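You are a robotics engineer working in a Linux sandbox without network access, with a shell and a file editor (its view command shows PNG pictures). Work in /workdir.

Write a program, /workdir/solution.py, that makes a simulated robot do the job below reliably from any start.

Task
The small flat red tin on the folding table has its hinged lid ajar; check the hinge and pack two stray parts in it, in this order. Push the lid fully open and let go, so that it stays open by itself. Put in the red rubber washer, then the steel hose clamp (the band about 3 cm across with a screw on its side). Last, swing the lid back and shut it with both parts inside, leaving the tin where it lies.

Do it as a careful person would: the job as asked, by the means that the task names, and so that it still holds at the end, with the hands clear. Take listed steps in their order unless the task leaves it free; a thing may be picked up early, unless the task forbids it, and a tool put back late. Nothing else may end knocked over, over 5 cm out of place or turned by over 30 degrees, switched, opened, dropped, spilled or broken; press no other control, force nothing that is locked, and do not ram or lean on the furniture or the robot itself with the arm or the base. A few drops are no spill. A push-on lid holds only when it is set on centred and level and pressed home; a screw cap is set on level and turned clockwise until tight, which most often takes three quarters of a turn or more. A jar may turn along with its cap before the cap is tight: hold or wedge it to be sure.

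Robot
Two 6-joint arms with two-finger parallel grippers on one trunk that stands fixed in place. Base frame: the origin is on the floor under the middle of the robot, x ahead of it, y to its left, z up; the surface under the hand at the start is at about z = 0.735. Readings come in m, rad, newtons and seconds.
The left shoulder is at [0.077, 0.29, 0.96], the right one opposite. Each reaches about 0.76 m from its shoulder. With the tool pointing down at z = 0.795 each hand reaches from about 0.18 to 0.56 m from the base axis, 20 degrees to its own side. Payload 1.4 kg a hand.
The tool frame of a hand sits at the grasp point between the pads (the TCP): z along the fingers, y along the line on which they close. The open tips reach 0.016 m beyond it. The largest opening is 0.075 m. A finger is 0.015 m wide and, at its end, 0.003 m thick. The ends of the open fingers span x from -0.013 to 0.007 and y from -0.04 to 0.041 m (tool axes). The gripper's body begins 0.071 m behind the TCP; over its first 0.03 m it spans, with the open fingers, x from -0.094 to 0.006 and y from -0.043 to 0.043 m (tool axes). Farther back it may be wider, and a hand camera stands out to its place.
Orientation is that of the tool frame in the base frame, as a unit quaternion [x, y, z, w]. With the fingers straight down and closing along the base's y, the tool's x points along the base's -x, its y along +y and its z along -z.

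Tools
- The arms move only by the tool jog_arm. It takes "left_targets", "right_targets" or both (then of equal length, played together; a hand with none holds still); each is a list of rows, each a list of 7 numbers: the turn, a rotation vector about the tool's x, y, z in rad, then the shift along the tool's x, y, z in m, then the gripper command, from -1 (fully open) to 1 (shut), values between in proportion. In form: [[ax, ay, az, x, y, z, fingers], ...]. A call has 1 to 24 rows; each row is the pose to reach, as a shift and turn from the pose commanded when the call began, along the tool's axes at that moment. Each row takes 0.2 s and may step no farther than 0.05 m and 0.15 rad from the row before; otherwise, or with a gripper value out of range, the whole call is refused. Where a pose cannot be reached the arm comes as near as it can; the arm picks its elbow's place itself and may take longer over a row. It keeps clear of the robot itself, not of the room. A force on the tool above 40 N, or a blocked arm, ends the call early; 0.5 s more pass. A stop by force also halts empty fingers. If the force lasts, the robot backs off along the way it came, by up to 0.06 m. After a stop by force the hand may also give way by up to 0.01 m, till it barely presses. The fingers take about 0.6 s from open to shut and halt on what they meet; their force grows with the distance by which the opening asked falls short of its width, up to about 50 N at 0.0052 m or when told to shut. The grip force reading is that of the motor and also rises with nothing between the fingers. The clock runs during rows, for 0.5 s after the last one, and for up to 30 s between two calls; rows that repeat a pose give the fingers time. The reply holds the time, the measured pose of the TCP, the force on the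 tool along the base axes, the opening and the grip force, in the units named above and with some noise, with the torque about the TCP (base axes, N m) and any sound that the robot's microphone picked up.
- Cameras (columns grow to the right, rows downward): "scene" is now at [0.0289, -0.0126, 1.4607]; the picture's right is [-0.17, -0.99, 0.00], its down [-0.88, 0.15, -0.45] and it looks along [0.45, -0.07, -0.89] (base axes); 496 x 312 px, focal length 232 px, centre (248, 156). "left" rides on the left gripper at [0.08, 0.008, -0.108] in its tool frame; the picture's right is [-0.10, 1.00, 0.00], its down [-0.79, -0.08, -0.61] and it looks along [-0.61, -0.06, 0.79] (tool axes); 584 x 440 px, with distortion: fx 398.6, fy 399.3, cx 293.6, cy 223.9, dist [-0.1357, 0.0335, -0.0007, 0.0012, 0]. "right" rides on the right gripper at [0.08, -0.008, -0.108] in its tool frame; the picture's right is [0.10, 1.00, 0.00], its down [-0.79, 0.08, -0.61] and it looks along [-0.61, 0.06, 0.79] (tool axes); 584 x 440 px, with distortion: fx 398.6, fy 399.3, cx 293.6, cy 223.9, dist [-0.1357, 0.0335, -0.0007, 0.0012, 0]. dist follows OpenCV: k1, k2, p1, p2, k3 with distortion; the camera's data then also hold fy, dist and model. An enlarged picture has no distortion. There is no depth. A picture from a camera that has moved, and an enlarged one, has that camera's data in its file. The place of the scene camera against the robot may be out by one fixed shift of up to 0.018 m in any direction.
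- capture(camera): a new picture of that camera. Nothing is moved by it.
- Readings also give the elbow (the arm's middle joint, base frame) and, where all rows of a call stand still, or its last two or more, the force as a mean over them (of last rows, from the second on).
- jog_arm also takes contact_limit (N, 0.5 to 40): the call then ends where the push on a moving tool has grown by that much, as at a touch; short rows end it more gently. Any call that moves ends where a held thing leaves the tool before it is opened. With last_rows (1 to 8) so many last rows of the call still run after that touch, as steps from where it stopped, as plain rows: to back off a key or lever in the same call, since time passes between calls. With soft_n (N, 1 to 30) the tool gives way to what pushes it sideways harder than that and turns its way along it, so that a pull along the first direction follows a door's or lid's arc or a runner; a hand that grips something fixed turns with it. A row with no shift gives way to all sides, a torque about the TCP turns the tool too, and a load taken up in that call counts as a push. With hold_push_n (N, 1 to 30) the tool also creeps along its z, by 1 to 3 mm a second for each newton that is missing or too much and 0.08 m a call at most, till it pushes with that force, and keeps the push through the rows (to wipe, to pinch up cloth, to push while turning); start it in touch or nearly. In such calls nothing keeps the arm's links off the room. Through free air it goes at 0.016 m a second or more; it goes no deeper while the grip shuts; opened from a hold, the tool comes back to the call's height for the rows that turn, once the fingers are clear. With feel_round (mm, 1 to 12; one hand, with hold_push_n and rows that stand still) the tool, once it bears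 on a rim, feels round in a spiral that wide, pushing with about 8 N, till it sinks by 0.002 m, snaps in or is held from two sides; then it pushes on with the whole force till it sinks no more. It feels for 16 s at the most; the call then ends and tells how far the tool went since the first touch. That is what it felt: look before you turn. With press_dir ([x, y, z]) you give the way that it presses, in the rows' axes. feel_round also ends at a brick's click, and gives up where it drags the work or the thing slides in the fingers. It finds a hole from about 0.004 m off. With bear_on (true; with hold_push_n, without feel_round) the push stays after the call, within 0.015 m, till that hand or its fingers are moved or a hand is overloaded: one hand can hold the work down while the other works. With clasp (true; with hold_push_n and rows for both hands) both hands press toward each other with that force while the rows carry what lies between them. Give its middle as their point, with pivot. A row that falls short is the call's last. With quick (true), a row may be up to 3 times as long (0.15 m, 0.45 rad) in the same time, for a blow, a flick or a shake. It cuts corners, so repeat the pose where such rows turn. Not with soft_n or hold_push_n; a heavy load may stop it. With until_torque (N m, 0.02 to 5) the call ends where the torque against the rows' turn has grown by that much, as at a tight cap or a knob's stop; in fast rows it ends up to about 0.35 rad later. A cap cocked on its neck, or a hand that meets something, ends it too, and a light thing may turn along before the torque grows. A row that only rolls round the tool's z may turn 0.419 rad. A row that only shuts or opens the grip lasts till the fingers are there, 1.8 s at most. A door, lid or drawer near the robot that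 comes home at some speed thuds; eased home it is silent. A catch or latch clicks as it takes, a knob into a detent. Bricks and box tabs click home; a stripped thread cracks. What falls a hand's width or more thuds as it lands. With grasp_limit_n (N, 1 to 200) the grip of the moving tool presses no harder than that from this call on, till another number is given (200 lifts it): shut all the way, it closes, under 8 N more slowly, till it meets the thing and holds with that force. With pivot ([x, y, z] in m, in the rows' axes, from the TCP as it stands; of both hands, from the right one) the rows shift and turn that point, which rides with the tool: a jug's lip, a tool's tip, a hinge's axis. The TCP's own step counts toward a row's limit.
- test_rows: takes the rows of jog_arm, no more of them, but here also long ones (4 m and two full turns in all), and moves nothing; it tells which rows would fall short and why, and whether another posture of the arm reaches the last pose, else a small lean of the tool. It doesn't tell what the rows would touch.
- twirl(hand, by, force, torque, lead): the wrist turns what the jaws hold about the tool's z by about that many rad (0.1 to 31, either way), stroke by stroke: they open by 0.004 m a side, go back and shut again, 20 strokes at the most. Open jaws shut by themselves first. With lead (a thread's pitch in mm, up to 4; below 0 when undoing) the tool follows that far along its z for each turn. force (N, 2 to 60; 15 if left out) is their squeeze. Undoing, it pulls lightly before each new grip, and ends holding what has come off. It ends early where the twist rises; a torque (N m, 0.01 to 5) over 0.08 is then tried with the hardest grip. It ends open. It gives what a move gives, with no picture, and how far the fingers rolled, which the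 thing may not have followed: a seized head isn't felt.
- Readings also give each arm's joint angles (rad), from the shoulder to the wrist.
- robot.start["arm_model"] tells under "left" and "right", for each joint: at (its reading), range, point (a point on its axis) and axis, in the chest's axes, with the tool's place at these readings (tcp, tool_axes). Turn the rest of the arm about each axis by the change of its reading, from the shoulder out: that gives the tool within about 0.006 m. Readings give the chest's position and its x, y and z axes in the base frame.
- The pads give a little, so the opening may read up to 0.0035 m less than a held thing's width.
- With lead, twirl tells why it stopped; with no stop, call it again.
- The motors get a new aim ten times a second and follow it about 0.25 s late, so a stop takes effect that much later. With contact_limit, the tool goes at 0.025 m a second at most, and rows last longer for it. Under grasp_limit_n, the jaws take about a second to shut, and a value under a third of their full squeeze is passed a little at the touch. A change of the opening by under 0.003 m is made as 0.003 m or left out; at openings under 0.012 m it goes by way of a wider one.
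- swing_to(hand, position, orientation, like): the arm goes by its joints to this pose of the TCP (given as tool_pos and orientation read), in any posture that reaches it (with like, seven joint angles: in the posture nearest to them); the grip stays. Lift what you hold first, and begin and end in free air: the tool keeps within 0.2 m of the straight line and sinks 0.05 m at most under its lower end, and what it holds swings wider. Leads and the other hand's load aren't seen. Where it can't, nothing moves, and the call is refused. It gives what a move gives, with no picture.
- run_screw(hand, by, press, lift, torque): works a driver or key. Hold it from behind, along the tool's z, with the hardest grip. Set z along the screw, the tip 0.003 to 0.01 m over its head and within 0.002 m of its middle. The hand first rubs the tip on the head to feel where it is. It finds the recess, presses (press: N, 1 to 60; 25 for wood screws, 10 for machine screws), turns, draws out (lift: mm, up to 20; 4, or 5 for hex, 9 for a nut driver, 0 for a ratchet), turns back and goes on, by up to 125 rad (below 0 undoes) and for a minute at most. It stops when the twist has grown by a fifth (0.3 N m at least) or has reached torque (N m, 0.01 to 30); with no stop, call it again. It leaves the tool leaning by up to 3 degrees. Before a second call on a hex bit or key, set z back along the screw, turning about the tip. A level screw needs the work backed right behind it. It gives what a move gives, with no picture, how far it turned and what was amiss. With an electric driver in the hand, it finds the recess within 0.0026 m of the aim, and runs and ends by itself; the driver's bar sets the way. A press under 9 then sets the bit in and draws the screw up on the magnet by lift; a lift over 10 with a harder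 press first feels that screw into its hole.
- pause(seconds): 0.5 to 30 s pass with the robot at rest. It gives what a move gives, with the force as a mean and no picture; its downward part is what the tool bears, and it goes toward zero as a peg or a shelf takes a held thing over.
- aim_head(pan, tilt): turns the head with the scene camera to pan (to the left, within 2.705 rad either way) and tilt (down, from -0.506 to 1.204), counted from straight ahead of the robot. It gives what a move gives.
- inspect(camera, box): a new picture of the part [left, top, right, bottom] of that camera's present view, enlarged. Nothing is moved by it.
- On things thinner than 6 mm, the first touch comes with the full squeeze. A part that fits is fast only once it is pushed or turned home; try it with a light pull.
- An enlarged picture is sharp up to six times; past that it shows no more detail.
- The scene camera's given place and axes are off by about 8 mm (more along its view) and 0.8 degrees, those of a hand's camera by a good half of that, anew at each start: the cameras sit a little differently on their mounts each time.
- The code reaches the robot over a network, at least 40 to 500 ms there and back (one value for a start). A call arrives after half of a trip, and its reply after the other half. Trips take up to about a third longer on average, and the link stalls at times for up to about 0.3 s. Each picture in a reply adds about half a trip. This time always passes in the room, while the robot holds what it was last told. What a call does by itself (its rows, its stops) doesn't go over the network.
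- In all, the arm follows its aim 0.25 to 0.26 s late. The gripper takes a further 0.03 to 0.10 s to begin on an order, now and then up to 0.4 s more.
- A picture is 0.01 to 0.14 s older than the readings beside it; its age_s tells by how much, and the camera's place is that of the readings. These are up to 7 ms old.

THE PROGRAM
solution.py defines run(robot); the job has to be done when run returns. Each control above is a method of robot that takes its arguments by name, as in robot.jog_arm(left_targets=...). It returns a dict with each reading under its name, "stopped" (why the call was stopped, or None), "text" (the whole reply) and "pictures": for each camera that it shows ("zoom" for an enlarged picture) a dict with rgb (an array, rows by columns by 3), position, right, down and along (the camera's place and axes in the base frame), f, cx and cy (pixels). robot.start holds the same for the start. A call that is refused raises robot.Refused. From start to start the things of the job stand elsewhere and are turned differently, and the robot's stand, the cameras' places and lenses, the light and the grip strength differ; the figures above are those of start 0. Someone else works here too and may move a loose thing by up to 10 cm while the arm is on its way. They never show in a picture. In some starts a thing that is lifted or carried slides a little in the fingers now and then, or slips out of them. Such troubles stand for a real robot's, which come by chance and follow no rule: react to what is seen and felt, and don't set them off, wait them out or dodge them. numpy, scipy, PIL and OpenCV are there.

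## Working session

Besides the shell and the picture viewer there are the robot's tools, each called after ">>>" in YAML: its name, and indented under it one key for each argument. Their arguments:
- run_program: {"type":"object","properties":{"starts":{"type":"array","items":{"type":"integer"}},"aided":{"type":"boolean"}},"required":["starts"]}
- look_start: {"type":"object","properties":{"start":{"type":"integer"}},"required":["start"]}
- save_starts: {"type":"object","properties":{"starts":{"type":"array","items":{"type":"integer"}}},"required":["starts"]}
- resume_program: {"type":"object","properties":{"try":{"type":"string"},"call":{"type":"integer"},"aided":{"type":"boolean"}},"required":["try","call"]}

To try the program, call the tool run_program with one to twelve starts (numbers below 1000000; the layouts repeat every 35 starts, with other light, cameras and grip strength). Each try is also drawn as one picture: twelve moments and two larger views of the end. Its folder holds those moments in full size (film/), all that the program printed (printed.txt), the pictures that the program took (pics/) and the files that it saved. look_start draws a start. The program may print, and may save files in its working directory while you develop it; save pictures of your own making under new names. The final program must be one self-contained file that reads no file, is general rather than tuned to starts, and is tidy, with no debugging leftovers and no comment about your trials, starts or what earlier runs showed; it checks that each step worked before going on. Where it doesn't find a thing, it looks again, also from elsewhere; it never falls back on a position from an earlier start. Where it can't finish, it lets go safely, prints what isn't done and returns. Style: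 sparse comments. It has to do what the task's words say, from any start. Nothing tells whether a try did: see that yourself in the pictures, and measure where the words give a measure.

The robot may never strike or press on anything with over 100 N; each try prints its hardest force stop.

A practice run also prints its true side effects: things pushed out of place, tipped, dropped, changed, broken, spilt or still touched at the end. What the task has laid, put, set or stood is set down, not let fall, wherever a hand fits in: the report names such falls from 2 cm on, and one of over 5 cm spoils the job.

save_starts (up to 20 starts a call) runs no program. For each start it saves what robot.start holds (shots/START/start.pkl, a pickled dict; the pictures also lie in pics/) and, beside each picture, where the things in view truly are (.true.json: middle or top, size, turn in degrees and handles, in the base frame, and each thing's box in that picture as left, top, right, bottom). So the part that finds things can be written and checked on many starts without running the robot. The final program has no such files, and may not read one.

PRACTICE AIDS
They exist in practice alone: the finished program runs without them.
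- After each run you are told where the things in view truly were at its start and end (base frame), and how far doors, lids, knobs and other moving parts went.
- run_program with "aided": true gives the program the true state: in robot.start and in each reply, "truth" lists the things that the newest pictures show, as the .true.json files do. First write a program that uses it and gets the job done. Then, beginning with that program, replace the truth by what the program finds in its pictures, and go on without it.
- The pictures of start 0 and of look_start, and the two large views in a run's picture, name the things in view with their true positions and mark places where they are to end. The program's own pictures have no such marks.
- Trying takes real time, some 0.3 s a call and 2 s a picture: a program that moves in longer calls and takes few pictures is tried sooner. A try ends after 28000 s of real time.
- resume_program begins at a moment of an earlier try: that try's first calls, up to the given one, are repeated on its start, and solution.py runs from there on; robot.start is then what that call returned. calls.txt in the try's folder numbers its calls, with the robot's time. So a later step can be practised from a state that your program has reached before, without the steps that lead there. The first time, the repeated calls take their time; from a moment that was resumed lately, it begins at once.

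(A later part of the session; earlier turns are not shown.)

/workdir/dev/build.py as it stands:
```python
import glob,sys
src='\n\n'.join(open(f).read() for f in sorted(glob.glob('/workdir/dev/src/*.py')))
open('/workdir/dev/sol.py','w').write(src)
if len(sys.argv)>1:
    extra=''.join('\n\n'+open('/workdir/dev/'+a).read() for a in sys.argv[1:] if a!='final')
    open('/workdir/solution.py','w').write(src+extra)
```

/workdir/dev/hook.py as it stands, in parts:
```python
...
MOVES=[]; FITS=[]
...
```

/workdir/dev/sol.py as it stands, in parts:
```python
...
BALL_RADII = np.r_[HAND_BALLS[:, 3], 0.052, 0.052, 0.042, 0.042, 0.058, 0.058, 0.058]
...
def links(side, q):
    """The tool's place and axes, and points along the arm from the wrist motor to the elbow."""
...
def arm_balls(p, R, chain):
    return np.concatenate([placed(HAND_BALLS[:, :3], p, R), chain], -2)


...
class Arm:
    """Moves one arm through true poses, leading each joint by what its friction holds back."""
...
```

View /tmp/v.png

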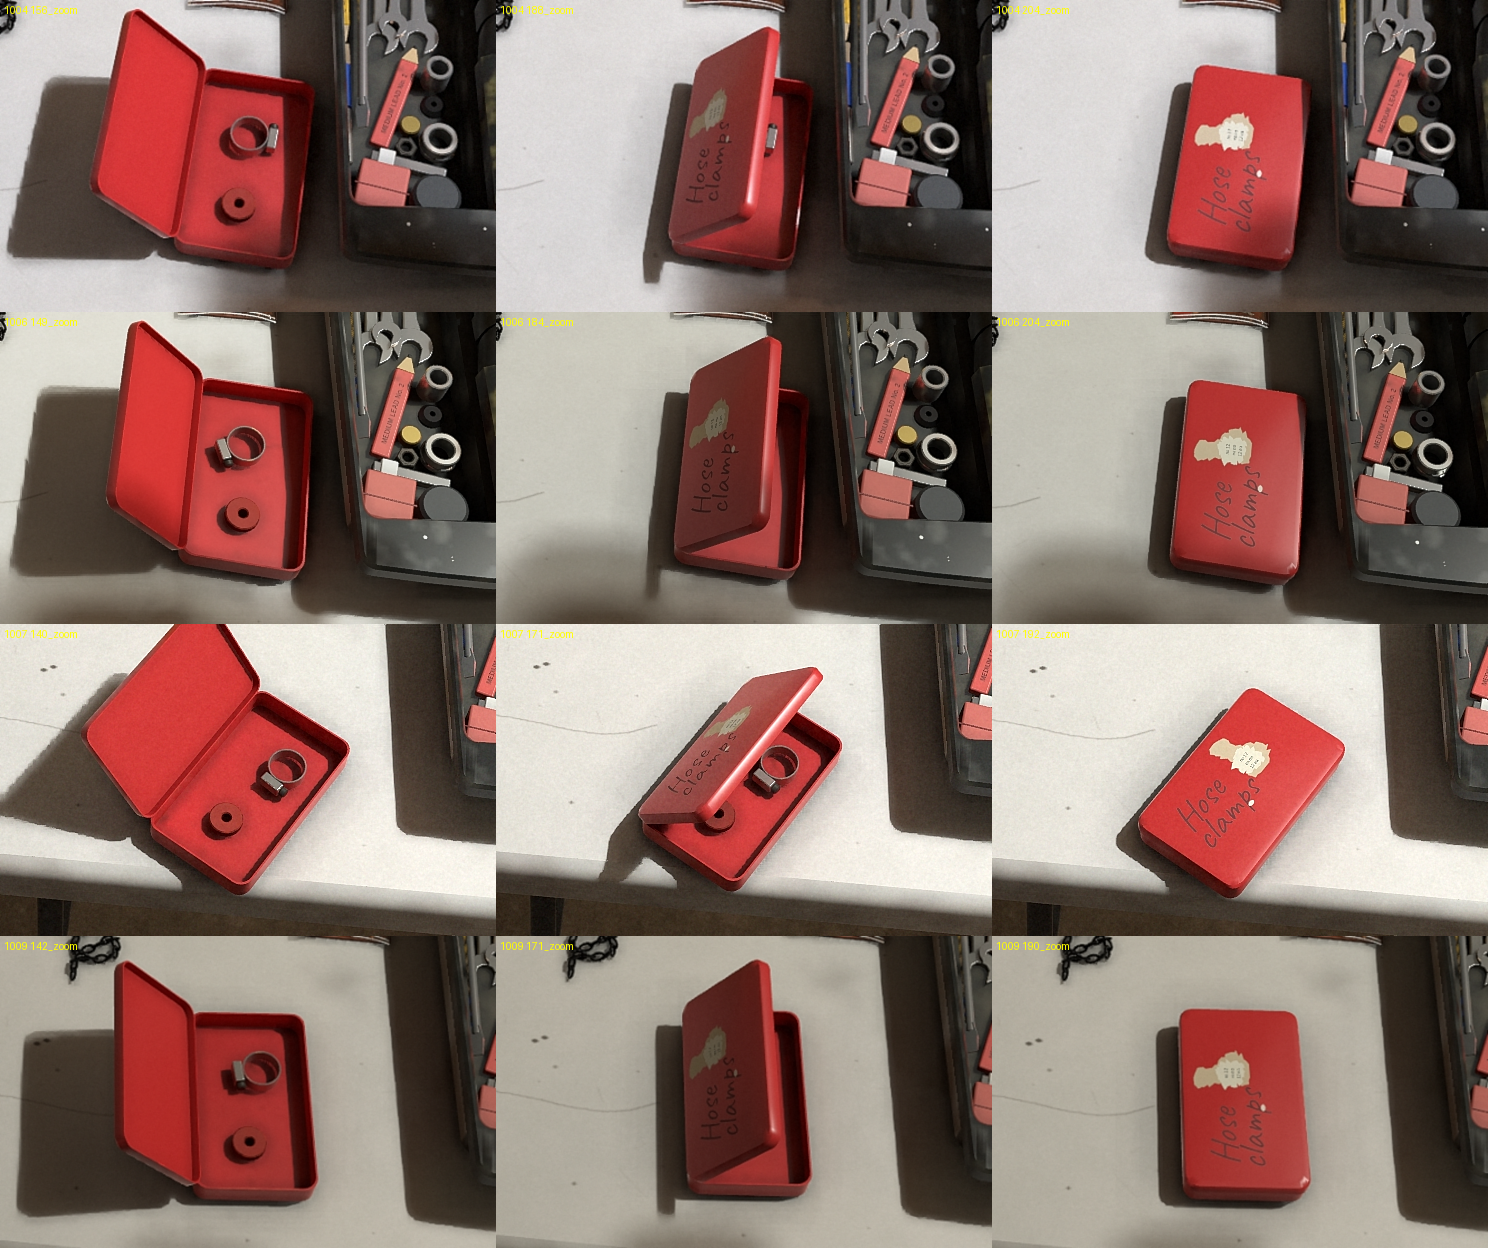

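```bash
cd /workdir; cat dev/src/01_geometry.py; cat dev/hook.py; cat dev/t30.py; cat dev/t29.py
```

```text
"""Open the small red tin, pack the washer and the hose clamp in it, and shut it.

The tin is lighter than its hinge is stiff, so one hand holds it down while the other pushes the lid.
The tin's known outline also serves to calibrate the arms and the cameras.
"""
from contextlib import suppress
from copy import deepcopy
from dataclasses import dataclass, replace
from itertools import permutations, product

import cv2
import numpy as np
from scipy.ndimage import distance_transform_edt, map_coordinates
from scipy.optimize import least_squares
from scipy.spatial.distance import cdist
from scipy.spatial.transform import Rotation

TABLE = 0.735
UP = np.array([0.0, 0.0, 1.0])
DOWN = np.diag([-1.0, 1.0, -1.0])
DEG = np.pi / 180
SIDES = {"left": -1, "right": 1}


class Failed(Exception):
    pass


def turn(vector):
    return Rotation.from_rotvec(np.reshape(vector, (-1, 3))).as_matrix().reshape(*np.shape(vector), 3)


def turn_of(matrix):
    return Rotation.from_matrix(matrix).as_rotvec()


def dot(a, b):
    return (a * b).sum(-1)


def norm(a):
    return np.linalg.norm(a, axis=-1)


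def placed(points, p, R):
    return points @ np.swapaxes(R, -1, -2) + np.asarray(p)[..., None, :]


# ---------------------------------------------------------------- arm and hand geometry

WRIST = np.array([-0.044, 0.0, -0.1663])
UPPER_ARM, FOREARM, CRANK, NECK = 0.264, 0.2523, 0.2402, 0.074
JOINT_LOW = np.array([-1.0, -1.45, 0.50, -1.48, 0.10, -2.0])
JOINT_HIGH = np.array([1.6, 1.95, 2.90, 1.48, 3.04, 2.0])
PARKED = np.array([-0.15, 0.0, 1.65, 1.4, 1.57, 0.0])
DECK_EDGE = np.array([0.14, 0.893])
TIP, WIDEST = 0.0157, 0.075
# x, y, depth behind the fingertips, radius
HAND_BALLS = np.array(
    [[-0.002, 0, 0.008, 0.009], [-0.002, 0, 0.026, 0.011], [-0.017, 0, 0.028, 0.011], [-0.008, 0, 0.052, 0.021],
     [-0.035, 0, 0.055, 0.021], *[[x, y, 0.088, 0.026] for x in (-0.012, -0.044, -0.076) for y in (-0.021, 0.021)],
     [-0.044, 0, 0.12, 0.034], [-0.044, 0, 0.15, 0.034], [-0.044, 0, 0.182, 0.036], [0.005, 0, 0.162, 0.016],
     [0.045, 0, 0.15, 0.016], [0.088, 0, 0.134, 0.025]]) * [1, 1, -1, 1] + [0, 0, TIP, 0]
BALL_RADII = np.r_[HAND_BALLS[:, 3], 0.052, 0.052, 0.042, 0.042, 0.058, 0.058, 0.058]
# The robot keeps a wider berth round its wrist motors.
GUARD_RADII = BALL_RADII + 0.02 * (np.arange(len(BALL_RADII)) == len(HAND_BALLS))


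def shoulder(side):
    return np.array([0.06, -0.3 * side, 0.96])


def joints_for(side, p, R):
    w = p + R @ WRIST - shoulder(side)
    azimuth = np.arctan2(w[..., 1], w[..., 0])
    out = np.stack([np.cos(azimuth), np.sin(azimuth), 0 * azimuth], -1)
    z = R[..., 2]
    pitch = np.arctan2(dot(z, out), z[..., 2]) % (2 * np.pi)
    sway = np.arcsin(np.clip(dot(z, np.cross(UP, out)), -1, 1))
    a, b = norm(w[..., :2]) - 0.02 - NECK * np.sin(pitch), w[..., 2] - NECK * np.cos(pitch)
    bend = np.arccos(np.clip((a * a + b * b - UPPER_ARM**2 - FOREARM**2) / (2 * UPPER_ARM * FOREARM), -1, 1))
    lift = np.arctan2(a, b) - np.arctan2(FOREARM * np.sin(bend), UPPER_ARM + FOREARM * np.cos(bend))
    unrolled = np.cos(pitch)[..., None] * out - np.sin(pitch)[..., None] * UP
    roll = np.arctan2(-dot(unrolled, R[..., 1]), dot(unrolled, R[..., 0]))
    return np.stack([side * azimuth, lift, bend + CRANK, pitch - lift - bend - CRANK,
                     np.pi / 2 - side * sway, side * roll], -1)


def links(side, q):
    """The tool's place and axes, and points along the arm from the wrist motor to the elbow."""
    azimuth = side * q[..., 0]
    out = np.stack([np.cos(azimuth), np.sin(azimuth), 0 * azimuth], -1)

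    def along(angle):
        return np.sin(angle)[..., None] * out + np.cos(angle)[..., None] * UP

    pitch = q[..., 1] + q[..., 2] + q[..., 3]
    elbow = shoulder(side) + 0.02 * out + UPPER_ARM * along(q[..., 1])
    knuckle = elbow + FOREARM * along(q[..., 1] + q[..., 2] - CRANK)
    wrist = knuckle + NECK * along(pitch)
    sway, roll = side * (np.pi / 2 - q[..., 4, None]), side * q[..., 5, None]
    z = np.cos(sway) * along(pitch) + np.sin(sway) * np.cross(UP, out)
    unrolled = along(pitch + np.pi / 2)
    x = np.cos(roll) * unrolled + np.sin(roll) * np.cross(z, unrolled)
    R = np.stack([x, np.cross(z, x), z], -1)
    corner = elbow + FOREARM * np.sin(CRANK) * along(q[..., 1] + q[..., 2] - np.pi / 2)
    chain = [wrist - 0.04 * unrolled, *np.linspace(knuckle, corner, 5), elbow]
    return wrist - R @ WRIST, R, np.stack(chain, -2)


def arm_balls(p, R, chain):
    return np.concatenate([placed(HAND_BALLS[:, :3], p, R), chain], -2)


def ball_gaps(some, others, radii):
    flat, shape = others.reshape(-1, 3), others.shape[:-1]
    return np.array([((cdist(balls, flat) - radii[:, None]).min(0).reshape(shape) - radii).min((-2, -1)) for balls in some])


def deck_gap(balls):
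    return (norm(np.maximum(balls[..., ::2] - DECK_EDGE, 0)) - BALL_RADII).min(-1)


def joint_room(q):
    return np.minimum(q - JOINT_LOW, JOINT_HIGH - q).min(-1)


def finger_thickness(depth):
    return np.interp(depth, [0, 0.028, 0.068], [0.0028, 0.0077, 0.026])


def finger_heel(depth):
    return np.interp(depth, [0, 0.052, 0.066], [-0.0042, -0.05, -0.092])


def finger_distance(points):
    """Distance to the shut fingers, for points in the tool's frame."""
    x, y, depth = points[..., 0], points[..., 1], TIP - points[..., 2]
    return box_distance(np.maximum(x - 0.0065, 0.75 * (finger_heel(depth) - x)), np.abs(y) - finger_thickness(depth), -depth)


def finger_edges(length, step):
    """Points along the four long edges of the shut fingers, counted from their tips."""
    return np.array([[x, s * finger_thickness(depth), -depth] for depth in np.arange(0, length, step)
                     for x in (0.0065, finger_heel(depth)) for s in (-1, 1)])


def finger_points(opening, outside=True):
    """Points on the two fingers' outer or inner faces, by turns."""
    points = []
    for depth in np.r_[0:0.03:0.003, 0.03:0.08:0.008]:
        for x in np.linspace(0.0065, finger_heel(depth), 3 + int(depth / 0.012)):
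            y = opening / 2 + outside * finger_thickness(depth)
            points += [[x, -y, TIP - depth], [x, y, TIP - depth]]
    return np.array(points)


def hand_shape(opening):
    """Points on and between the fingers and on their rails, then balls for motor and camera; and all their radii."""
    rails = product(np.linspace(-0.094, 0.006, 7), np.linspace(-0.044, 0.044, 5), [TIP - 0.087, TIP - 0.105])
    fingers = [finger_points(opening) * [1, share, 1] for share in ([1, 0.6, 0.2] if opening else [1])]
    points = np.vstack([*fingers, list(rails)])
    return np.vstack([points, HAND_BALLS[11:, :3]]), np.r_[np.zeros(len(points)), HAND_BALLS[11:, 3]]


def leaning(settings):
    """Tool axes from rows that begin with the lean about x and y and the turn about the vertical."""
    return turn(settings[..., :3] * [1, 1, 0]) @ turn(settings[..., :3] * UP) @ DOWN


# ---------------------------------------------------------------- the tin
# Its frame: origin under its middle, x along the hinge, y toward the hinge.

TIN_HALF, TIN_HEIGHT, TIN_FLOOR, TIN_CORNER = np.array([0.060, 0.036]), 0.018, 0.004, 0.008
HINGE, LID_LENGTH, LID_INSIDE, LID_OUTSIDE = np.array([0.0, 0.037, 0.019]), 0.074, -0.005, 0.003
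FULLY_OPEN = 130 * DEG
BACK_OFF, LOOK_FROM, LEAD_IN = 0.06, 0.04, 0.012


def rounded_ring(half, inset, z):
    angle = (np.arange(4)[:, None] * np.pi / 2 + np.linspace(0, np.pi / 2, 5)).ravel()
    corner = np.repeat([[1, 1], [-1, 1], [-1, -1], [1, -1]], 5, 0) * (half - TIN_CORNER)
    return np.c_[corner + (TIN_CORNER - inset) * np.c_[np.cos(angle), np.sin(angle)], np.full(20, z)]


BODY_POINTS = np.vstack([rounded_ring(TIN_HALF, i, z) for i, z in [(0.0018, 0), (0, 0.0018), (0, TIN_HEIGHT)]])
LID_POINTS = np.vstack([rounded_ring(TIN_HALF + 0.0008, i, z)
                        for i, z in [(0, 0.0142), (0, 0.0197), (0.0007, 0.0213), (0.0023, 0.022)]])


def lid_axes(angle):
    """Rows: along the hinge, from the hinge to the free edge, out of the lid's top."""
    c, s = np.cos(angle), np.sin(angle)
    return np.array([[1, 0, 0], [0, -c, s], [0, s, c]])


def box_distance(*beyond):
    """The distance from a box, negative inside it, given how far a point lies beyond it along each axis."""
    return np.sqrt((np.maximum(beyond, 0) ** 2).sum(0)) + np.minimum(np.max(beyond, 0), 0)


def beyond_wall(points):
    return box_distance(*(np.abs(points[..., k]) - TIN_HALF[k] + TIN_CORNER for k in range(2))) - TIN_CORNER


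def wall_distance(points):
    return np.hypot(beyond_wall(points), np.maximum(points[..., 2] - TIN_HEIGHT, 0))


def lid_distance(points, first, last):
    """Distance to the space that the lid sweeps between two angles."""
    x, y, z = np.moveaxis(points - HINGE, -1, 0)
    radius, angle = np.hypot(y, z), (np.arctan2(z, -y) + np.pi / 2) % (2 * np.pi) - np.pi / 2
    off = angle - np.clip(angle, min(first, last), max(first, last))
    r, n = radius * np.cos(off), radius * np.sin(off)
    return box_distance(np.abs(x) - TIN_HALF[0] - 0.001, np.maximum(r - LID_LENGTH, -r),
                        np.maximum(n - LID_OUTSIDE, LID_INSIDE - n))


@dataclass
class Tin:
    x: float
    y: float
    yaw: float
    lid: float

    @property
    def origin(self):
        return np.array([self.x, self.y, TABLE])

    @property
    def axes(self):
        return turn(UP * self.yaw)

    @property
    def opened_wide(self):
        return self.lid > 100 * DEG

    def world(self, points):
        return points @ self.axes.T + self.origin

    def local(self, points):
        return (points - self.origin) @ self.axes

    def corners(self):
        return self.world(np.vstack([BODY_POINTS, (LID_POINTS - HINGE) @ turn([-self.lid, 0, 0]).T + HINGE]))


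@dataclass
class Part:
    """A ring that lies flat. Its place is under its middle; facing is the direction of what sticks out of it."""
    name: str
    red: bool
    bore: float
    radius: float
    reach: float
    height: float
    jaws: float
    place: np.ndarray = None
    facing: float = 0.0
    packed: bool = False

    def distance(self, points):
        x, y, z = np.moveaxis(points - self.place, -1, 0)
        return np.hypot(np.maximum(np.hypot(x, y) - self.reach, 0), np.maximum(z - self.height, 0))
import pickle, time, traceback
class Rec:
    def __init__(s, robot):
        s._r=robot; s.start=robot.start; s.Refused=robot.Refused; s.log=[('start',{},dict(robot.start))]; s.T={}; s.last=robot.start; s._t(robot.start)
    def _t(s,o):
        for t in o.get('truth') or []: s.T[t['name']]=t
    def __getattr__(s,n):
        def f(**k):
            o=getattr(s._r,n)(**k); s.log.append((n,k,{a:b for a,b in o.items() if a!='pictures'})); s._t(o)
            for line in (o.get('text') or '').split('\n'):
                if 'short by' in line or 'sound' in line or 'heard' in line: LOG('  !! call',len(s.log)-1,line[:200])
            if o.get('stopped'): LOG('  !! stopped',len(s.log)-1,o['stopped'])
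            if 'red tin lid' in s.T and 'hose clamp tin' in s.T:
                c=s.tin(); c0=s.__dict__.get('c0',c); d=np.array([(c.x-c0.x)*1e3,(c.y-c0.y)*1e3,(np.degrees(c.yaw-c0.yaw)+180)%360-180])
                if np.abs(d).max()>1.6: LOG('  >> tin moved',np.round(d,1),'call',len(s.log)-1,[f.name for f in traceback.extract_stack()[-6:-1]])
                s.c0=c
            if 'time_s' in o and 'left_tool_pos' in o: s.last=o
            return o
        return f
    def note(s,n,**k): s.log.append((n,k,{}))
    def tin(s):
        l=s.T['red tin lid']; t=s.T['hose clamp tin']
        return Tin(t['centre'][0],t['centre'][1],np.arctan2(-l['axis'][1],-l['axis'][0]),np.radians(l['now']))
    def save(s): pickle.dump(s.log,open('rec.pkl','wb'))
def ts(t): return '(%.4f %.4f yaw %.1f lid %.1f)'%(t.x,t.y,(np.degrees(t.yaw)+180)%360-180,np.degrees(t.lid))
def vd(v): return dict(v.__dict__)
_acc=Model.accept
def _accept(self,view,red,guesses,*aa):
    ms=[]; f=self.fit
    def g(*a):
        r=f(*a); ms.append(round(float(r[0]),2)); return r
    self.fit=g; ok=_acc(self,view,red,guesses,*aa); del self.fit
    LOG('   fit',view.camera,ms,ts(self.tin)); return ok
Model.accept=_accept
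def LOG(*a):
    with open('log.txt','a') as f: print(*a,file=f)
class Prior:
    def __init__(s,tin): s.tin=tin; s.edge=tin.corners()[:60,1].min()-0.006
    def clearance(s,P):
        d=P[...,1]-s.edge; z=P[...,2]-TABLE-0.046
        return np.hypot(np.maximum(d,0),np.maximum(z,0))+np.minimum(np.maximum(d,z),0)
def desc(tin,name,row):
    if row is None: return '-'
    R=tin.axes.T@leaning(row); b=-R[:,2]
    return '%s %s lean%2.0f@%4.0f x@%4.0f'%(name[0],np.round(row[3:]*1e3).astype(int),np.degrees(np.arccos(b[2])),np.degrees(np.arctan2(b[1],b[0])),np.degrees(np.arctan2(R[1,0],R[0,0])))
TN={'washer':'new washer','hose clamp':'hose clamp'}
def wrap(cls,name,after):
    f=getattr(cls,name)
    def g(self,*a,**k):
        o=f(self,*a,**k); after(self,o,*a,**k); return o
    setattr(cls,name,g)
wrap(LidPlan,'best',lambda s,o: LOG('lidplan %.0f->%.0f c%.1f P %s H %s'%(s.first/DEG,s.last/DEG,o[0],desc(s.model.tin,o[1],o[2]),desc(s.model.tin,o[3],o[4]))))
wrap(CarryPlan,'best',lambda s,o,*a: LOG('carry',s.part.name,'c%.1f'%o[0],o[1],'z',np.round(o[2][:,2],2),'y',np.round(o[2][:,1],2),np.round(o[3][1][:,1],2),'to',np.round(s.model.tin.local(o[4])*1e3)))
def state(r):
    if 'red tin lid' not in r.T: return ''
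    t=r.tin(); o=ts(t)
    for n in TN.values():
        if n in r.T: o+=' %s %s t%d'%(n[0],np.round(t.local(np.array(r.T[n]['centre']))*1e3).astype(int),r.T[n]['tilt'])
    return o
wrap(Arm,'press',lambda s,o,p,R,f: LOG('  press',s.name,f,np.round((s.pose[0]-p)*1e3,1),state(s.robot)))
wrap(Arm,'set_opening',lambda s,o,*a,**k: LOG('  grip',s.name,a,o[s.name+'_grip_width'],o[s.name+'_gripper_force']))

OUT=[]
def keep(J,kind,v): OUT.append((kind,vd(v),dict(J.robot.T),J.model.state.copy()))
_sight=sightings; LAST=[]
def sightings(view,part,middle,half):
    o=_sight(view,part,middle,half)
    if half<0.1: LOG('  close look',part.name,[(round(a,2),np.round((b-middle)[:2]*1e3,1).tolist()) for a,b,c in o[:2]])
    return o
_merit=Job.merit
def merit(s,part,score,place):
    m=_merit(s,part,score,place); LAST.append((part.name,round(float(m),2),round(float(score),2),tuple(np.round(s.model.tin.local(place)[:2]*1e3).astype(int).tolist()))); return m
Job.merit=merit
def _found(s,o):
    for p in s.parts:
        L=sorted({l for l in LAST if l[0]==p.name},key=lambda l:-l[1]); me=s.model.tin.local(p.place)[:2]*1e3
        LOG('  found',p.name,'packed' if p.packed else '',[l[1:] for l in L if norm(np.array(l[3])-me)<12][:1],'rival',[l[1:] for l in L if norm(np.array(l[3])-me)>=12][:2])
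    LAST.clear()
wrap(Job,'find_parts',_found)
wrap(Job,'check_tin',lambda s,o: LOG('check t=%.0f call %d'%(s.robot.last['time_s'],len(s.robot.log)-1),ts(s.model.tin),'TRUE',state(s.robot)))
_step=Job.step
def step(s):
    try: _step(s)
    except Exception as e:
        LOG('FAILED',len(s.robot.log)-1,repr(e),[(f.name,f.lineno) for f in traceback.extract_tb(e.__traceback__)[1:]],state(s.robot)); raise
Job.step=step
MOVES=[]; FITS=[]
_follow=Arm.follow
def follow(s,path,pressing=False,**k):
    q0,c0=s.q.copy(),s.command.copy(); h0=s.other.pose[0]
    try: _follow(s,path,pressing,**k)
    finally:
        if s.other.engaged and norm(s.other.pose[0]-h0)>0.0012: LOG('  >> holder moved',np.round((s.other.pose[0]-h0)@s.model.tin.axes*1e3,1),'call',len(s.robot.log)-1)
        o=s.robot.last; MOVES.append(dict(call=len(s.robot.log)-1,name=s.name,q0=q0,c0=c0,path=np.array(path),q=s.q.copy(),c=s.command.copy(),pressing=pressing,F=o[s.name+'_force'],T=o[s.name+'_torque'],who=[f.name for f in traceback.extract_stack()[-6:-1]]))
Arm.follow=follow
_settle=Arm.settle
def settle(s,p,R,*a,**k):
    n=len(MOVES)
    try: _settle(s,p,R,*a,**k)
    finally:
        if len(MOVES)-n>=3: LOG('  settle',s.name,MOVES[n-1]['call'],[np.round((s.model.true_links(s.name,m['q'])[0]-p)*1e3,1).tolist() for m in MOVES[n-1:]])
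Arm.settle=settle
_acc2=Model.accept
def _accept2(self,view,red,guesses,*aa):
    FITS.append((vd(view),self.state.copy(),self.spread.astype(np.float32),self.mounts,[(g.__dict__,sh) for g,sh in guesses],dict(REC[0].T) if REC else None)); return _acc2(self,view,red,guesses,*aa)
Model.accept=_accept2
REC=[]
_run=run
def run(robot):
    r=Rec(robot); t=time.process_time(); REC.append(r)
    try: _run(r)
    finally: pickle.dump(MOVES,open('moves.pkl','wb')); pickle.dump(FITS,open('fits.pkl','wb')); print('t %.0f cpu %.0f calls %d'%(r.last['time_s'],time.process_time()-t,len(r.log)))
import pickle,sys,glob
from sol import *
np.set_printoptions(precision=2,suppress=True,linewidth=220)
rows=[]
for d in sorted(glob.glob('/workdir/runs/03[2-9]_*')+glob.glob('/workdir/runs/04*')):
    r=d.split('/')[-1]
    try: M=pickle.load(open(d+'/moves.pkl','rb'))
    except Exception: continue
    for m in M:
        if m['who'][-1]!='travel': continue
        q=m['path'][-1]
        def deck(q):
            b=arm_balls(*links(SIDES[m['name']],q)); return norm(np.maximum(b[...,::2]-DECK_EDGE,0))-BALL_RADII
        rows.append((np.abs(m['q']-q).max(),deck(q).min(),deck(m['q']).min(),deck(m['path']).min(),r,m['call'],m['name'],m['who'][-2],q,deck(q).argmin()))
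for x in sorted(rows,key=lambda x:x[1])[:25]: print('%.3f deck aim %.3f got %.3f path %.3f'%x[:4],*x[4:])
print()
for x in sorted(rows,key=lambda x:x[3])[:12]: print('%.3f deck aim %.3f got %.3f path %.3f'%x[:4],*x[4:])
import pickle,sys,glob
from sol import *
np.set_printoptions(precision=2,suppress=True,linewidth=220)
rows=[]
for d in sorted(glob.glob('/workdir/runs/03[2-9]_*')+glob.glob('/workdir/runs/04*')):
    r=d.split('/')[-1]
    try: M=pickle.load(open(d+'/moves.pkl','rb'))
    except Exception: continue
    for m in M:
        if m['who'][-1]!='travel': continue
        q=m['path'][-1]; b=arm_balls(*links(SIDES[m['name']],q))
        near=np.abs(b[:,1])<0.15+BALL_RADII
        front=(b[:,0]-BALL_RADII)[near].min() if near.any() else 1
        k=np.argmin(np.where(near,b[:,0]-BALL_RADII,1))
        rows.append((np.abs(m['q']-q).max(),front,r,m['call'],m['name'],m['who'][-2],q,m['q']-q,k,b[k]))
print(len(rows))
for x in sorted(rows,key=lambda x:-x[0])[:30]: print('%.3f front %.3f'%x[:2],*x[2:])
print()
for x in sorted(rows,key=lambda x:x[1])[:25]: print('%.3f front %.3f'%x[:2],*x[2:])
```

```bash
cd /workdir; cat dev/src/02_model.py; ls runs/037_start1008/film runs/035_start168 runs/034_start168; cat dev/lg.sh
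```

```text
# ---------------------------------------------------------------- pictures and calibration

@dataclass
class View:
    camera: str
    rgb: np.ndarray
    position: np.ndarray
    axes: np.ndarray
    lens: np.ndarray
    dist: np.ndarray
    hidden: np.ndarray = None

    @staticmethod
    def of(camera, picture):
        axes = Rotation.from_matrix(np.c_[picture["right"], picture["down"], picture["along"]]).as_matrix()
        lens = np.array([[picture["f"], 0, picture["cx"]], [0, picture.get("fy", picture["f"]), picture["cy"]], [0, 0, 1]])
        return View(camera, np.asarray(picture["rgb"]), np.array(picture["position"], float), axes, lens,
                    np.array(picture.get("dist", np.zeros(5)), float))

    def depth(self, points):
        return (points - self.position) @ self.axes[:, 2]

    def project(self, points):
        seen = (points - self.position) @ self.axes
        x, y = np.moveaxis(np.clip(seen[..., :2] / np.maximum(seen[..., 2:], 1e-3), -1.6, 1.6), -1, 0)
        k1, k2, p1, p2, k3 = self.dist
        r = x * x + y * y
        gain = 1 + r * (k1 + r * (k2 + r * k3))
        bent = np.stack([x * gain + 2 * p1 * x * y + p2 * (r + 2 * x * x),
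                         y * gain + 2 * p2 * x * y + p1 * (r + 2 * y * y)], -1)
        return bent * np.diag(self.lens)[:2] + self.lens[:2, 2]

    def on_plane(self, pixel, z):
        flat = cv2.undistortPoints(np.array([[pixel]], float), self.lens, self.dist).ravel()
        ray = self.axes @ np.r_[flat, 1]
        return self.position + ray * (z - self.position[2]) / min(ray[2], -0.05)

    def shows(self, pixels):
        return sample(~self.hidden * 1.0, pixels) > 0.99


def sample(image, pixels):
    return map_coordinates(image, [pixels[..., 1], pixels[..., 0]], order=1)


def balanced(rgb, blur):
    image = cv2.GaussianBlur(rgb.astype(np.float32), (0, 0), blur)
    some = image[::4, ::4].reshape(-1, 3)
    grey = some[(some.max(1) < 245) & (some.min(1) > 60) & (some.max(1) < 1.35 * some.min(1))]
    return image / np.median(grey / grey.mean(1)[:, None], 0) if len(grey) > 50 else image


def redness(image):
    """Each pixel's red chroma, and from 0 to 1 whether it is red paint rather than brown or a red glow in a shadow."""
    r, g, b = np.moveaxis(image, -1, 0)
    chroma = r - 2 * g + b
    share, brown = chroma / (r + g + 12), (g - b) / (np.abs(r - g) + 6)
    tests = [10 * share - 0.5, np.maximum(10 * share - 2.4, chroma / 10 - 0.9), 3.3 - 10 * brown]
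    return chroma, np.clip(np.min(tests, 0), 0, 1)


def fingertip_offset(view):
    """The shift of a hand camera (given in tool axes) that puts the open fingers where its picture shows them."""
    strokes = []
    for s in (-1, 1):
        y, edge = s * WIDEST / 2, [s * (WIDEST / 2 + finger_thickness(d)) for d in (0.002, 0.024)]
        strokes += [([0.0065, edge[0], TIP - 0.002], [0.0065, edge[1], TIP - 0.024], 14, [0, s, 0]),
                    ([0.0065, y + s * 0.0006, TIP], [0.0065, y + s * 0.0022, TIP], 3, UP),
                    ([0.0045, y, TIP], [-0.0032, y, TIP], 6, UP),
                    ([-0.0051, y, TIP - 0.001], [-0.0183, y, TIP - 0.016], 12, [-1, 0, 0])]
    points = np.vstack([np.linspace(a, b, n) for a, b, n, _ in strokes])
    pixels = view.project(points)
    tangent = view.project(points + np.vstack([[np.subtract(b, a) / 20] * n for a, b, n, _ in strokes])) - pixels
    outward = view.project(points + np.vstack([[out] * n for *_, n, out in strokes]) * 0.001) - pixels
    normal = tangent[:, ::-1] * [1, -1] / norm(tangent)[:, None]
    normal *= np.sign(dot(outward, normal))[:, None]
    grey = cv2.GaussianBlur(view.rgb.astype(np.float32).mean(2), (0, 0), 0.7)
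    tried = pixels + np.mgrid[-34:35, -34:35].reshape(2, -1).T[:, None]
    step = np.clip(np.log((sample(grey, tried + 2 * normal) + 15) / (sample(grey, tried - 2 * normal) + 15)), -0.3, 0.6)
    near = np.vstack([tried[step[:, half].sum(1).argmax(), half] for half in np.split(np.arange(len(points)), 2)])
    across = near[:, None] + normal[:, None] * np.linspace(-3, 3, 25)[:, None]
    slope = sample(grey, across + 0.6 * normal[:, None]) - sample(grey, across - 0.6 * normal[:, None])
    found, good = across[np.arange(len(points)), slope.argmax(1)], slope.max(1) > 8
    fit = least_squares(lambda shift: good * dot(view.project(points - shift) - found, normal), np.zeros(3),
                        loss="cauchy", f_scale=0.7, x_scale=0.001)
    return fit.x if (good & (np.abs(fit.fun) < 1)).mean() > 0.8 else None


def outline(view, tin):
    """Points on the tin's silhouette, as weights of its corners, and their outward normals in the picture."""
    corners = view.project(tin.corners()).astype(np.float32)
    split = len(BODY_POINTS)
    hulls = [cv2.convexHull(corners[a:b], returnPoints=False)[:, 0] + a for a, b in [(0, split), (split, None)]]
    weights, normals = [], []
    for hull, other in (hulls, hulls[::-1]):
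        ahead = np.roll(hull, -1)
        side = corners[ahead] - corners[hull]
        run = np.r_[0, np.cumsum(norm(side))]
        at = np.arange(0, run[-1], max(run[-1] / 110, 3))
        k = np.searchsorted(run, at, side="right") - 1
        share = ((at - run[k]) / norm(side[k]))[:, None]
        weight = np.eye(len(corners))[hull[k]] * (1 - share) + np.eye(len(corners))[ahead[k]] * share
        normal = side[k, ::-1] * [1, -1] / norm(side[k])[:, None]
        free = [all(cv2.pointPolygonTest(corners[other], tuple(map(float, p + out * n)), True) < most
                    for out, most in [(0, 0.0), (3, -2.0)]) for p, n in zip(weight @ corners, normal)]
        weights.append(weight[free])
        normals.append(normal[free])
    return np.vstack(weights), np.vstack(normals)


def red_edges(red, pixels, normals, reach):
    """Where red paint ends along each normal, and a weight: low where red bleeds into a dark shadow, 0 for no edge."""
    offsets = np.arange(-reach - 3, reach + 6.1, 0.5)
    across = pixels[:, None] + normals[:, None] * offsets[:, None]
    chroma, paint = sample(red[0], across), sample(red[1], across)
    slope = chroma[:, 5:-13] - chroma[:, 7:-11]
    weight = (slope > 2.5) * (paint[:, 1:-17] > 0.6) * np.where(paint[:, 12:-6] < 0.4, 1, 0.3 * (paint[:, 18:] < 0.4))
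    weight[:, 1:-1] *= (slope[:, 1:-1] >= slope[:, :-2]) & (slope[:, 1:-1] >= slope[:, 2:])
    i, j = np.arange(len(pixels)), (slope * weight**2)[:, 1:-1].argmax(1) + 1
    a, b, c = slope[i, j - 1], slope[i, j], slope[i, j + 1]
    between = (weight[i, j] > 0) * 0.25 * (a - c) / (a - 2 * b + c - 1e-6)
    return pixels + normals * (offsets[j + 6] + between)[:, None], weight[i, j]


def red_patches(view, red):
    """A third-size picture: 1 where red, 0 where not, in between where an arm hides the table."""
    patches = np.where(view.hidden, 0.4, red[1]).astype(np.float32)
    return cv2.resize(patches, None, fx=1 / 3, fy=1 / 3, interpolation=cv2.INTER_AREA)


def match_silhouette(view, patches, tin, reach):
    """How well the tin's silhouette covers red and is edged by other colours, and at what shift in pixels."""
    corners = (view.project(tin.corners()) - 1) / 3
    low = corners.min(0).astype(int) - 5
    size = corners.max(0).astype(int) + 6 - low
    shape = np.zeros(size[::-1], np.float32)
    for part in np.split(np.int32((corners - low) * 16), [len(BODY_POINTS)]):
        cv2.fillConvexPoly(shape, cv2.convexHull(part), 1, shift=4)
    border = cv2.dilate(shape, np.ones((9, 9))) - shape
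    reach = int(reach / 3)
    window = cv2.warpAffine(patches, np.c_[np.eye(2), reach - low], tuple(map(int, size + 2 * reach)), borderValue=0.4)
    score = cv2.matchTemplate(window, shape / shape.sum() - border / border.sum(), cv2.TM_CCORR)
    _, best, _, at = cv2.minMaxLoc(score)
    return best, (np.array(at) - reach) * 3.0


class Model:
    """A Kalman filter over the errors of both arms and the head camera, and the tin's pose."""
    # An arm: joint offsets, shift and turn of its shoulder, turn and shift of its camera.
    ARM_SPREAD = np.r_[np.array([0.3, 0.3, 0.6, 3.6, 3.0, 2.4]) * DEG, np.repeat([0.01, 0.7 * DEG, 0.4 * DEG, 0.004], 3)]
    SLOTS = {"left": np.arange(18), "right": np.arange(18, 36), "scene": np.arange(36, 42), "tin": np.arange(42, 46)}

    def __init__(self, start):
        self.forget()
        self.mounts = {}
        for name in SIDES:
            view, (p, R) = View.of(name, start["pictures"][name]), read_pose(start, name)
            self.mounts[name] = R.T @ (view.position - p), R.T @ view.axes

    def forget(self):
        self.state = np.zeros(46)
        self.spread = np.diag(np.r_[self.ARM_SPREAD, self.ARM_SPREAD, [0.016] * 3, [0.8 * DEG] * 3, [1.0] * 4] ** 2)

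    @property
    def tin(self):
        return Tin(*self.state[self.SLOTS["tin"]])

    def doubt_tin(self, shift, yaw, lid):
        self.spread[self.SLOTS["tin"], self.SLOTS["tin"]] += np.array([shift, shift, yaw, lid]) ** 2

    def true_links(self, name, q, state=None):
        errors, base = (self.state if state is None else state)[self.SLOTS[name]], shoulder(SIDES[name])
        p, R, chain = links(SIDES[name], q + errors[:6])
        tilt, shift = turn(errors[9:12]), base + errors[6:9]
        return (p - base) @ tilt.T + shift, tilt @ R, (chain - base) @ tilt.T + shift

    def joints(self, name, p, R):
        errors, base = self.state[self.SLOTS[name]], shoulder(SIDES[name])
        tilt = turn(errors[9:12])
        return joints_for(SIDES[name], (p - base - errors[6:9]) @ tilt + base, tilt.T @ R) - errors[:6]

    def balls(self, name, q):
        return arm_balls(*self.true_links(name, q))

    def arm_gaps(self, name, postures, other, runs):
        """The least gap between each posture of one arm and each run of the other: truly, or as the robot reckons it."""
        as_read = ball_gaps(arm_balls(*links(SIDES[name], postures)), arm_balls(*links(SIDES[other], runs)), GUARD_RADII)
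        return np.minimum(as_read, ball_gaps(self.balls(name, postures), self.balls(other, runs), BALL_RADII))

    def corrected(self, view, state=None):
        errors = (self.state if state is None else state)[self.SLOTS[view.camera]]
        if view.camera == "scene":
            return replace(view, position=view.position + errors[:3], axes=view.axes @ turn(errors[3:]))
        place, axes = self.mounts[view.camera]
        R = view.axes @ axes.T
        p, R, _ = self.true_links(view.camera, joints_for(SIDES[view.camera], view.position - R @ place, R), state)
        twist = turn(errors[12:15])
        return replace(view, position=p + R @ (TIP * UP + twist @ (place + errors[15:] - TIP * UP)), axes=R @ twist @ axes)

    def learn_mount(self, views):
        name = views[0].camera
        place, axes = self.mounts[name]
        offset = fingertip_offset(replace(views[0], position=place, axes=axes, rgb=np.max([v.rgb for v in views], 0)))
        if offset is not None:
            slots = self.SLOTS[name][15:]
            gain = self.spread[:, slots] @ np.linalg.inv(self.spread[np.ix_(slots, slots)] + np.eye(3) * 0.0007**2)
            self.state = self.state + gain @ (offset - self.state[slots])
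            self.spread = self.spread - gain @ self.spread[slots]

    def fit(self, view, red, guess, shift):
        """Fit the tin's outline, starting from a guess shifted in the picture: share matched, state, spread."""
        slack = np.repeat([0.003 * norm(self.corrected(view).position - guess.origin), 0.15 * DEG], 3)
        prior = np.r_[self.state, np.zeros(6)]
        prior[self.SLOTS["tin"][2]] += 2 * np.pi * round((guess.yaw - self.tin.yaw) / (2 * np.pi))
        stiffness = np.diag(np.r_[np.zeros(46), slack**-2])
        stiffness[:46, :46] = np.linalg.inv(self.spread)
        x = prior.copy()
        x[self.SLOTS["tin"]] = guess.x, guess.y, guess.yaw, guess.lid
        free = np.r_[self.SLOTS[view.camera], self.SLOTS["tin"], 46:52]

        def setting(x):
            seen = self.corrected(view, x)
            seen = replace(seen, position=seen.position + x[46:49], axes=seen.axes @ turn(x[49:]))
            return seen, Tin(*x[self.SLOTS["tin"]])

        def pixels_at(x):
            seen, tin = setting(x)
            return seen.project(weights @ tin.corners())

        for reach in (0, 14, 10, 7, 5, 3, 3):
            weights, normals = outline(*setting(x))
            pixels = pixels_at(x)
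            found, good = red_edges(red, pixels, normals, reach) if reach else (pixels + shift, 1)
            shown = view.shows(found + 3 * normals) & view.shows(found - 3 * normals)
            if shown.sum() < 40:
                return 0.0, None, None
            slopes = np.zeros((len(pixels), 52))
            nudged = np.array([pixels_at(x + 1e-5 * step) for step in np.eye(52)[free]])
            slopes[:, free] = dot(nudged - pixels, normals).T / 1e-5
            miss, step = dot(found - pixels, normals), np.zeros(52)
            for scale in (2.0, 1.0, 0.5, 0.25):
                left = miss - slopes @ step
                trust = good * shown / (1 + (left / max(scale * reach, 0.7)) ** 2) if reach else shown / 50
                information = stiffness + slopes.T @ (slopes * trust[:, None])
                step = np.linalg.solve(information, slopes.T @ (trust * miss) - stiffness @ (x - prior))
            x = x + step
        matched = ((good > 0) & (good * (miss - slopes @ step) ** 2 < 1.5))[shown].mean()
        plausible = (x - prior) @ stiffness @ (x - prior) < 45
        return matched * plausible, x[:46], np.linalg.inv(information)[:46, :46]

    def accept(self, view, red, guesses, least=0.6):
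        """Take the best fit, if good enough, and give the share that it matched. A shut tin looks alike both ways round."""
        fits = [(*self.fit(view, red, guess, shift), np.cos(guess.yaw - self.tin.yaw)) for guess, shift in guesses]
        matched, state, spread, _ = max(fits, key=lambda fit: fit[0] + 0.02 * fit[3], default=(0.0,) * 4)
        if matched < least:
            return 0.0
        self.state, self.spread = np.r_[state[:-1], np.clip(state[-1], 0, FULLY_OPEN)], spread
        return matched

    def track_tin(self, view, least=0.6):
        """Update from a picture of the tin near where it is believed to be."""
        seen, red, tin = self.corrected(view), redness(balanced(view.rgb, 0.8)), self.tin
        patches, doubt = red_patches(view, red), 2 * np.sqrt(self.spread[-1, -1])
        lids = [tin.lid] + [lid for lid in np.arange(0, 131, 10) * DEG if abs(lid - tin.lid) < doubt]
        matches = [(*match_silhouette(seen, patches, replace(tin, lid=lid), 110), lid) for lid in lids]
        matches.sort(key=lambda match: -match[0])
        return self.accept(view, red, [(replace(tin, lid=lid), shift) for _, shift, lid in matches[:2]], least)

    def search_tin(self, view, lids):
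        """Try every red patch of the right size as the tin, turned any way."""
        seen, red = self.corrected(view), redness(balanced(view.rgb, 0.8))
        patches = red_patches(view, red)
        thick = cv2.morphologyEx(np.uint8(patches > 0.6), cv2.MORPH_OPEN, np.ones((3, 3), np.uint8))
        _, _, boxes, middles = cv2.connectedComponentsWithStats(thick)
        matches = []
        for box, middle in zip(boxes[1:], middles[1:] * 3 + 1):
            spot = seen.on_plane(middle, TABLE + 0.025)
            scale = seen.lens[0, 0] / seen.depth(spot)
            if box[4] * 9 / scale**2 < 0.002 or norm(spot[:2]) > 0.7:
                continue
            for yaw, lid in product(np.arange(0, 360, 10) * DEG, lids):
                score, shift = match_silhouette(seen, patches, Tin(*spot[:2], yaw, lid), 0.08 * scale)
                matches.append((score, Tin(*seen.on_plane(middle + shift, spot[2])[:2], yaw, lid)))
        guesses = []
        for _, tin in sorted(matches, key=lambda match: -match[0]):
            if len(guesses) < 6 and all(norm(tin.corners() - other.corners()).max() > 0.035 for other, _ in guesses):
                guesses.append((tin, np.zeros(2)))
        before = self.spread.copy()
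        self.doubt_tin(1.0, 4.0, 1.0)
        matched = self.accept(view, red, guesses)
        if not matched:
            self.spread = before
        return matched
runs/034_start168:
calls.txt
film
film.png
fits.pkl
log.txt
moves.pkl
pics
printed.txt
solution.py

runs/035_start168:
calls.txt
film
film.png
printed.txt
solution.py

runs/037_start1008/film:
00_0s.png
01_23s.png
02_67s.png
03_94s.png
04_122s.png
05_149s.png
06_204s.png
07_250s.png
08_309s.png
09_391s.png
10_538s.png
11_625s.png
#!/bin/bash
# brief log
for r in "$@"; do echo "== $r"; grep -v -e '^  grip' -e '^  found' -e '^   fit' /workdir/runs/$r/log.txt | sed -e "s/\[('step.*)\] (/(/" -e 's/np.float[0-9]*//g' | grep -e FAILED -e '>>' -e '!!' -e lidplan -e '^carry' ${EXTRA:+-e "$EXTRA"} | cut -c1-190; done
```

```bash
cd /workdir; cp solution.py dev/solution_v9_final.py; cat > solution.py <<'E'
def run(robot):
    print(robot.start["text"][:2500])
    r = robot.aim_head(pan=-0.1, tilt=1.2)
    robot.capture(camera="scene")
    r = robot.pause(seconds=1.0)
    print(r["text"][:1500])
E
sed -n 80,140p runs/037_start1008/calls.txt | tr '\n' ';'
```

```text
80 180.9 s jog_arm;81 186.2 s jog_arm;82 187.5 s jog_arm;83 188.8 s aim_head;84 189.0 s capture;85 189.4 s inspect;86 190.2 s inspect;87 194.0 s jog_arm;88 194.3 s capture;89 198.1 s jog_arm;90 198.4 s capture;91 204.1 s jog_arm;92 204.3 s capture;93 208.6 s jog_arm;94 208.9 s capture;95 213.2 s jog_arm;96 213.4 s capture;97 217.9 s jog_arm;98 218.3 s inspect;99 222.9 s jog_arm;100 223.2 s capture;101 227.2 s jog_arm;102 227.4 s capture;103 233.2 s jog_arm;104 233.4 s capture;105 237.5 s jog_arm;106 237.8 s capture;107 241.8 s jog_arm;108 246.8 s jog_arm;109 248.1 s jog_arm;110 249.3 s aim_head;111 249.6 s capture;112 249.9 s inspect;113 250.7 s inspect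;114 254.6 s jog_arm;115 254.9 s capture;116 258.7 s jog_arm;117 258.9 s capture;118 264.6 s jog_arm;119 264.9 s capture;120 269.2 s jog_arm;121 269.4 s capture;122 273.6 s jog_arm;123 273.8 s capture;124 278.5 s jog_arm;125 278.8 s inspect;126 283.3 s jog_arm;127 283.5 s capture;128 287.5 s jog_arm;129 287.7 s capture;130 293.4 s jog_arm;131 293.7 s capture;132 297.9 s jog_arm;133 298.1 s capture;134 301.8 s jog_arm;135 302.1 s capture;136 307.6 s jog_arm;137 307.9 s inspect;138 308.3 s inspect;139 308.8 s inspect;140 309.2 s inspect;
```

>>> resume_program:
  try: "037_start1008"
  call: 27

```text
start 1008: the program ran to its end; ended at 65 s after 3 calls; force stops 0; side effects: none; picture: runs/038_start1008/film.png
truly, at the start (base frame, m): red tin lid middle [0.374, 0.038, 0.781], turned to 44.7 degrees (shut 0.0, open 130.0); new washer middle [0.471, 0.085, 0.738], turned -65.0 degrees; hose clamp tin middle [0.362, 0.038, 0.744], turned -90.0 degrees; hose clamp middle [0.327, 0.145, 0.739], turned 91.0 degrees; rubber eraser block middle [0.415, -0.166, 0.747], turned -10.0 degrees; flapper chain middle [0.515, 0.088, 0.738], turned -90.0 degrees; rubber stopper middle [0.413, -0.199, 0.746], turned 0.0 degrees; square key middle [0.436, -0.184, 0.742], turned -101.0 degrees; dark nut middle [0.448, -0.183, 0.741], turned 0.0 degrees; steel coupler middle [0.452, -0.202, 0.744], turned 0.0 degrees; brass slug middle [0.464, -0.185, 0.741], turned 0.0 degrees; toilet flapper middle [0.588, 0.09, 0.754], turned -23.0 degrees; carpenter pencil middle [0.479, -0.175, 0.741], turned -18.0 degrees; bagged supply tube middle [0.596, 0.259, 0.745], turned -2.0 degrees; rubber washer middle [0.48, -0.2, 0.74], turned 0.0 degrees; large socket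 middle [0.499, -0.201, 0.748], turned 0.0 degrees
truly, at the end (base frame, m): red tin lid middle [0.374, 0.038, 0.781], turned to 44.7 degrees (shut 0.0, open 130.0); new washer middle [0.471, 0.085, 0.738], turned -65.0 degrees; hose clamp tin middle [0.362, 0.038, 0.744], turned -90.0 degrees; hose clamp middle [0.327, 0.145, 0.739], turned 91.0 degrees; flapper chain middle [0.515, 0.088, 0.738], turned -90.0 degrees; toilet flapper middle [0.588, 0.09, 0.754], turned -23.0 degrees; midget wrench pouch middle [0.605, -0.075, 0.738], turned -1.0 degrees; amber screwdriver middle [0.549, -0.154, 0.751], turned -179.0 degrees; large roller wheel middle [0.603, 0.044, 0.747], turned to 0.7 degrees (shut 0.0, open 360.0); thin wrench middle [0.605, -0.179, 0.745], turned -4.0 degrees; half-inch wrench middle [0.608, -0.167, 0.741], turned 0.0 degrees; bagged supply tube middle [0.596, 0.259, 0.745], turned -2.0 degrees; tote tray middle [0.591, -0.244, 0.763], turned 3.0 degrees; medium wrench middle [0.609, -0.192, 0.742], turned 0.0 degrees; spline roller middle [0.662, -0.022, 0.747], turned -48.0 degrees; chrome ferrule middle [0.664, 0.059, 0.74], turned -90.0 degrees
truly, parts that move: red tin lid turns from 0 (shut) to 130 (open) degrees: 44.7 at the start, 44.7 to 44.7 on the way, 44.7 at the end; large roller wheel turns from 0 (shut) to 360 (open) degrees: 0.7 at the start, 0.7 to 0.7 on the way, 0.7 at the end
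time_s: 61.6
left_tool_pos: [0.3062, 0.3375, 1.0198]
left_orientation: [-0.076, 0.996, 0.0, 0.045]
left_force: [-1.0, -0.1, -0.8]
left_torque: [-0.04, -0.02, -0.03]
left_grip_width: 0.075
left_gripper_force: 0.1
left_joint angles: [-0.157, 0.009, 0.0, 1.646, 1.398, 1.564, -0.003]
left_elbow: [0.0821, 0.303, 1.224]
right_tool_pos: [0.2478, -0.0082, 0.9025]
right_orientation: [-0.51, 0.811, 0.008, 0.286]
right_force: [2.2, 5.8, 0.2]
right_torque: [-0.1, 0.07, 0.02]
right_grip_width: 0.075
right_gripper_force: 0.1
right_joint angles: [1.143, 0.059, 0.0, 2.145, 0.429, 1.862, -0.056]
right_elbow: [0.0749, -0.2679, 1.2238]
right joints allow a turn about the tool's z of: [2.094, -2.094]
chest position: [0.0001, -0.0001, 0.9602]
chest axes: [[1.0, 0.0, 0.0], [0.0, 1.0, 0.0], [0.0, 0.0, 1.0]]
head pan, tilt: [0.101, 1.051]
time_s: 65.1
left_tool_pos: [0.3062, 0.3375, 1.0198]
left_orientation: [-0.076, 0.996, 0.0, 0.045]
left_force: [-0.8, -0.8, -0.8]
left_mean force: [-0.6, -0.42, -0.83]
left_torque: [-0.07, 0.02, -0.02]
left_grip_width: 0.075
left_gripper_force: 0.2
left_joint angles: [-0.157, 0.009, 0.0, 1.646, 1.398, 1.564, -0.003]
left_elbow: [0.0821, 0.303, 1.224]
right_tool_pos: [0.2476, -0.0083, 0.9023]
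right_orientation: [-0.51, 0.811, 0.008, 0.286]
right_force: [2.0, 3.7, 1.1]
right_mean force: [1.76, 3.4, 0.26]
right_torque: [-0.06, 0.05, -0.01]
right_grip_width: 0.075
right_gripper_force: 0.0
right_joint angles: [1.145, 0.059, 0.0, 2.145, 0.429, 1.862, -0.056]
right_elbow: [0.0749, -0.2679, 1.2238]
chest position: [0.0001, -0.0001, 0.9602]
chest axes: [[1.0, 0.0, 0.0], [0.0, 1.0, 0.0], [0.0, 0.0, 1.0]]
head pan, tilt: [-0.099, 1.201]
```

```bash
cd /workdir/dev; python build.py hook.py; cd ..; cat >> solution.py <<'E'

_travel=Arm.travel
def travel(s,q,*a,**k):
    try: _travel(s,q,*a,**k)
    except Failed as e:
        np.set_printoptions(precision=3,suppress=True,linewidth=200)
        print('aim',q,'got',s.q,'cmd',s.command)
        print(s.robot.last['text'][:1200])
        m=MOVES[-1]; print(m['path'][-6:])
        p0,R0,_=links(s.side,s.command); print('aim pose',links(s.side,q)[0],'read',links(s.side,s.q)[0])
        print(s.robot.test_rows(**{s.name+'_targets':[[0,0,0,0,0,0,-1]]})['text'])
        b=arm_balls(*links(s.side,q)); print(np.c_[b,BALL_RADII])
        s.robot.pause(seconds=2.0); print(s.robot.last['text'][:1200])
        raise KeyboardInterrupt
Arm.travel=travel
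_run3=run
def run(robot):
    try: _run3(robot)
    except KeyboardInterrupt: pass
E
```

```text
(no output)
```

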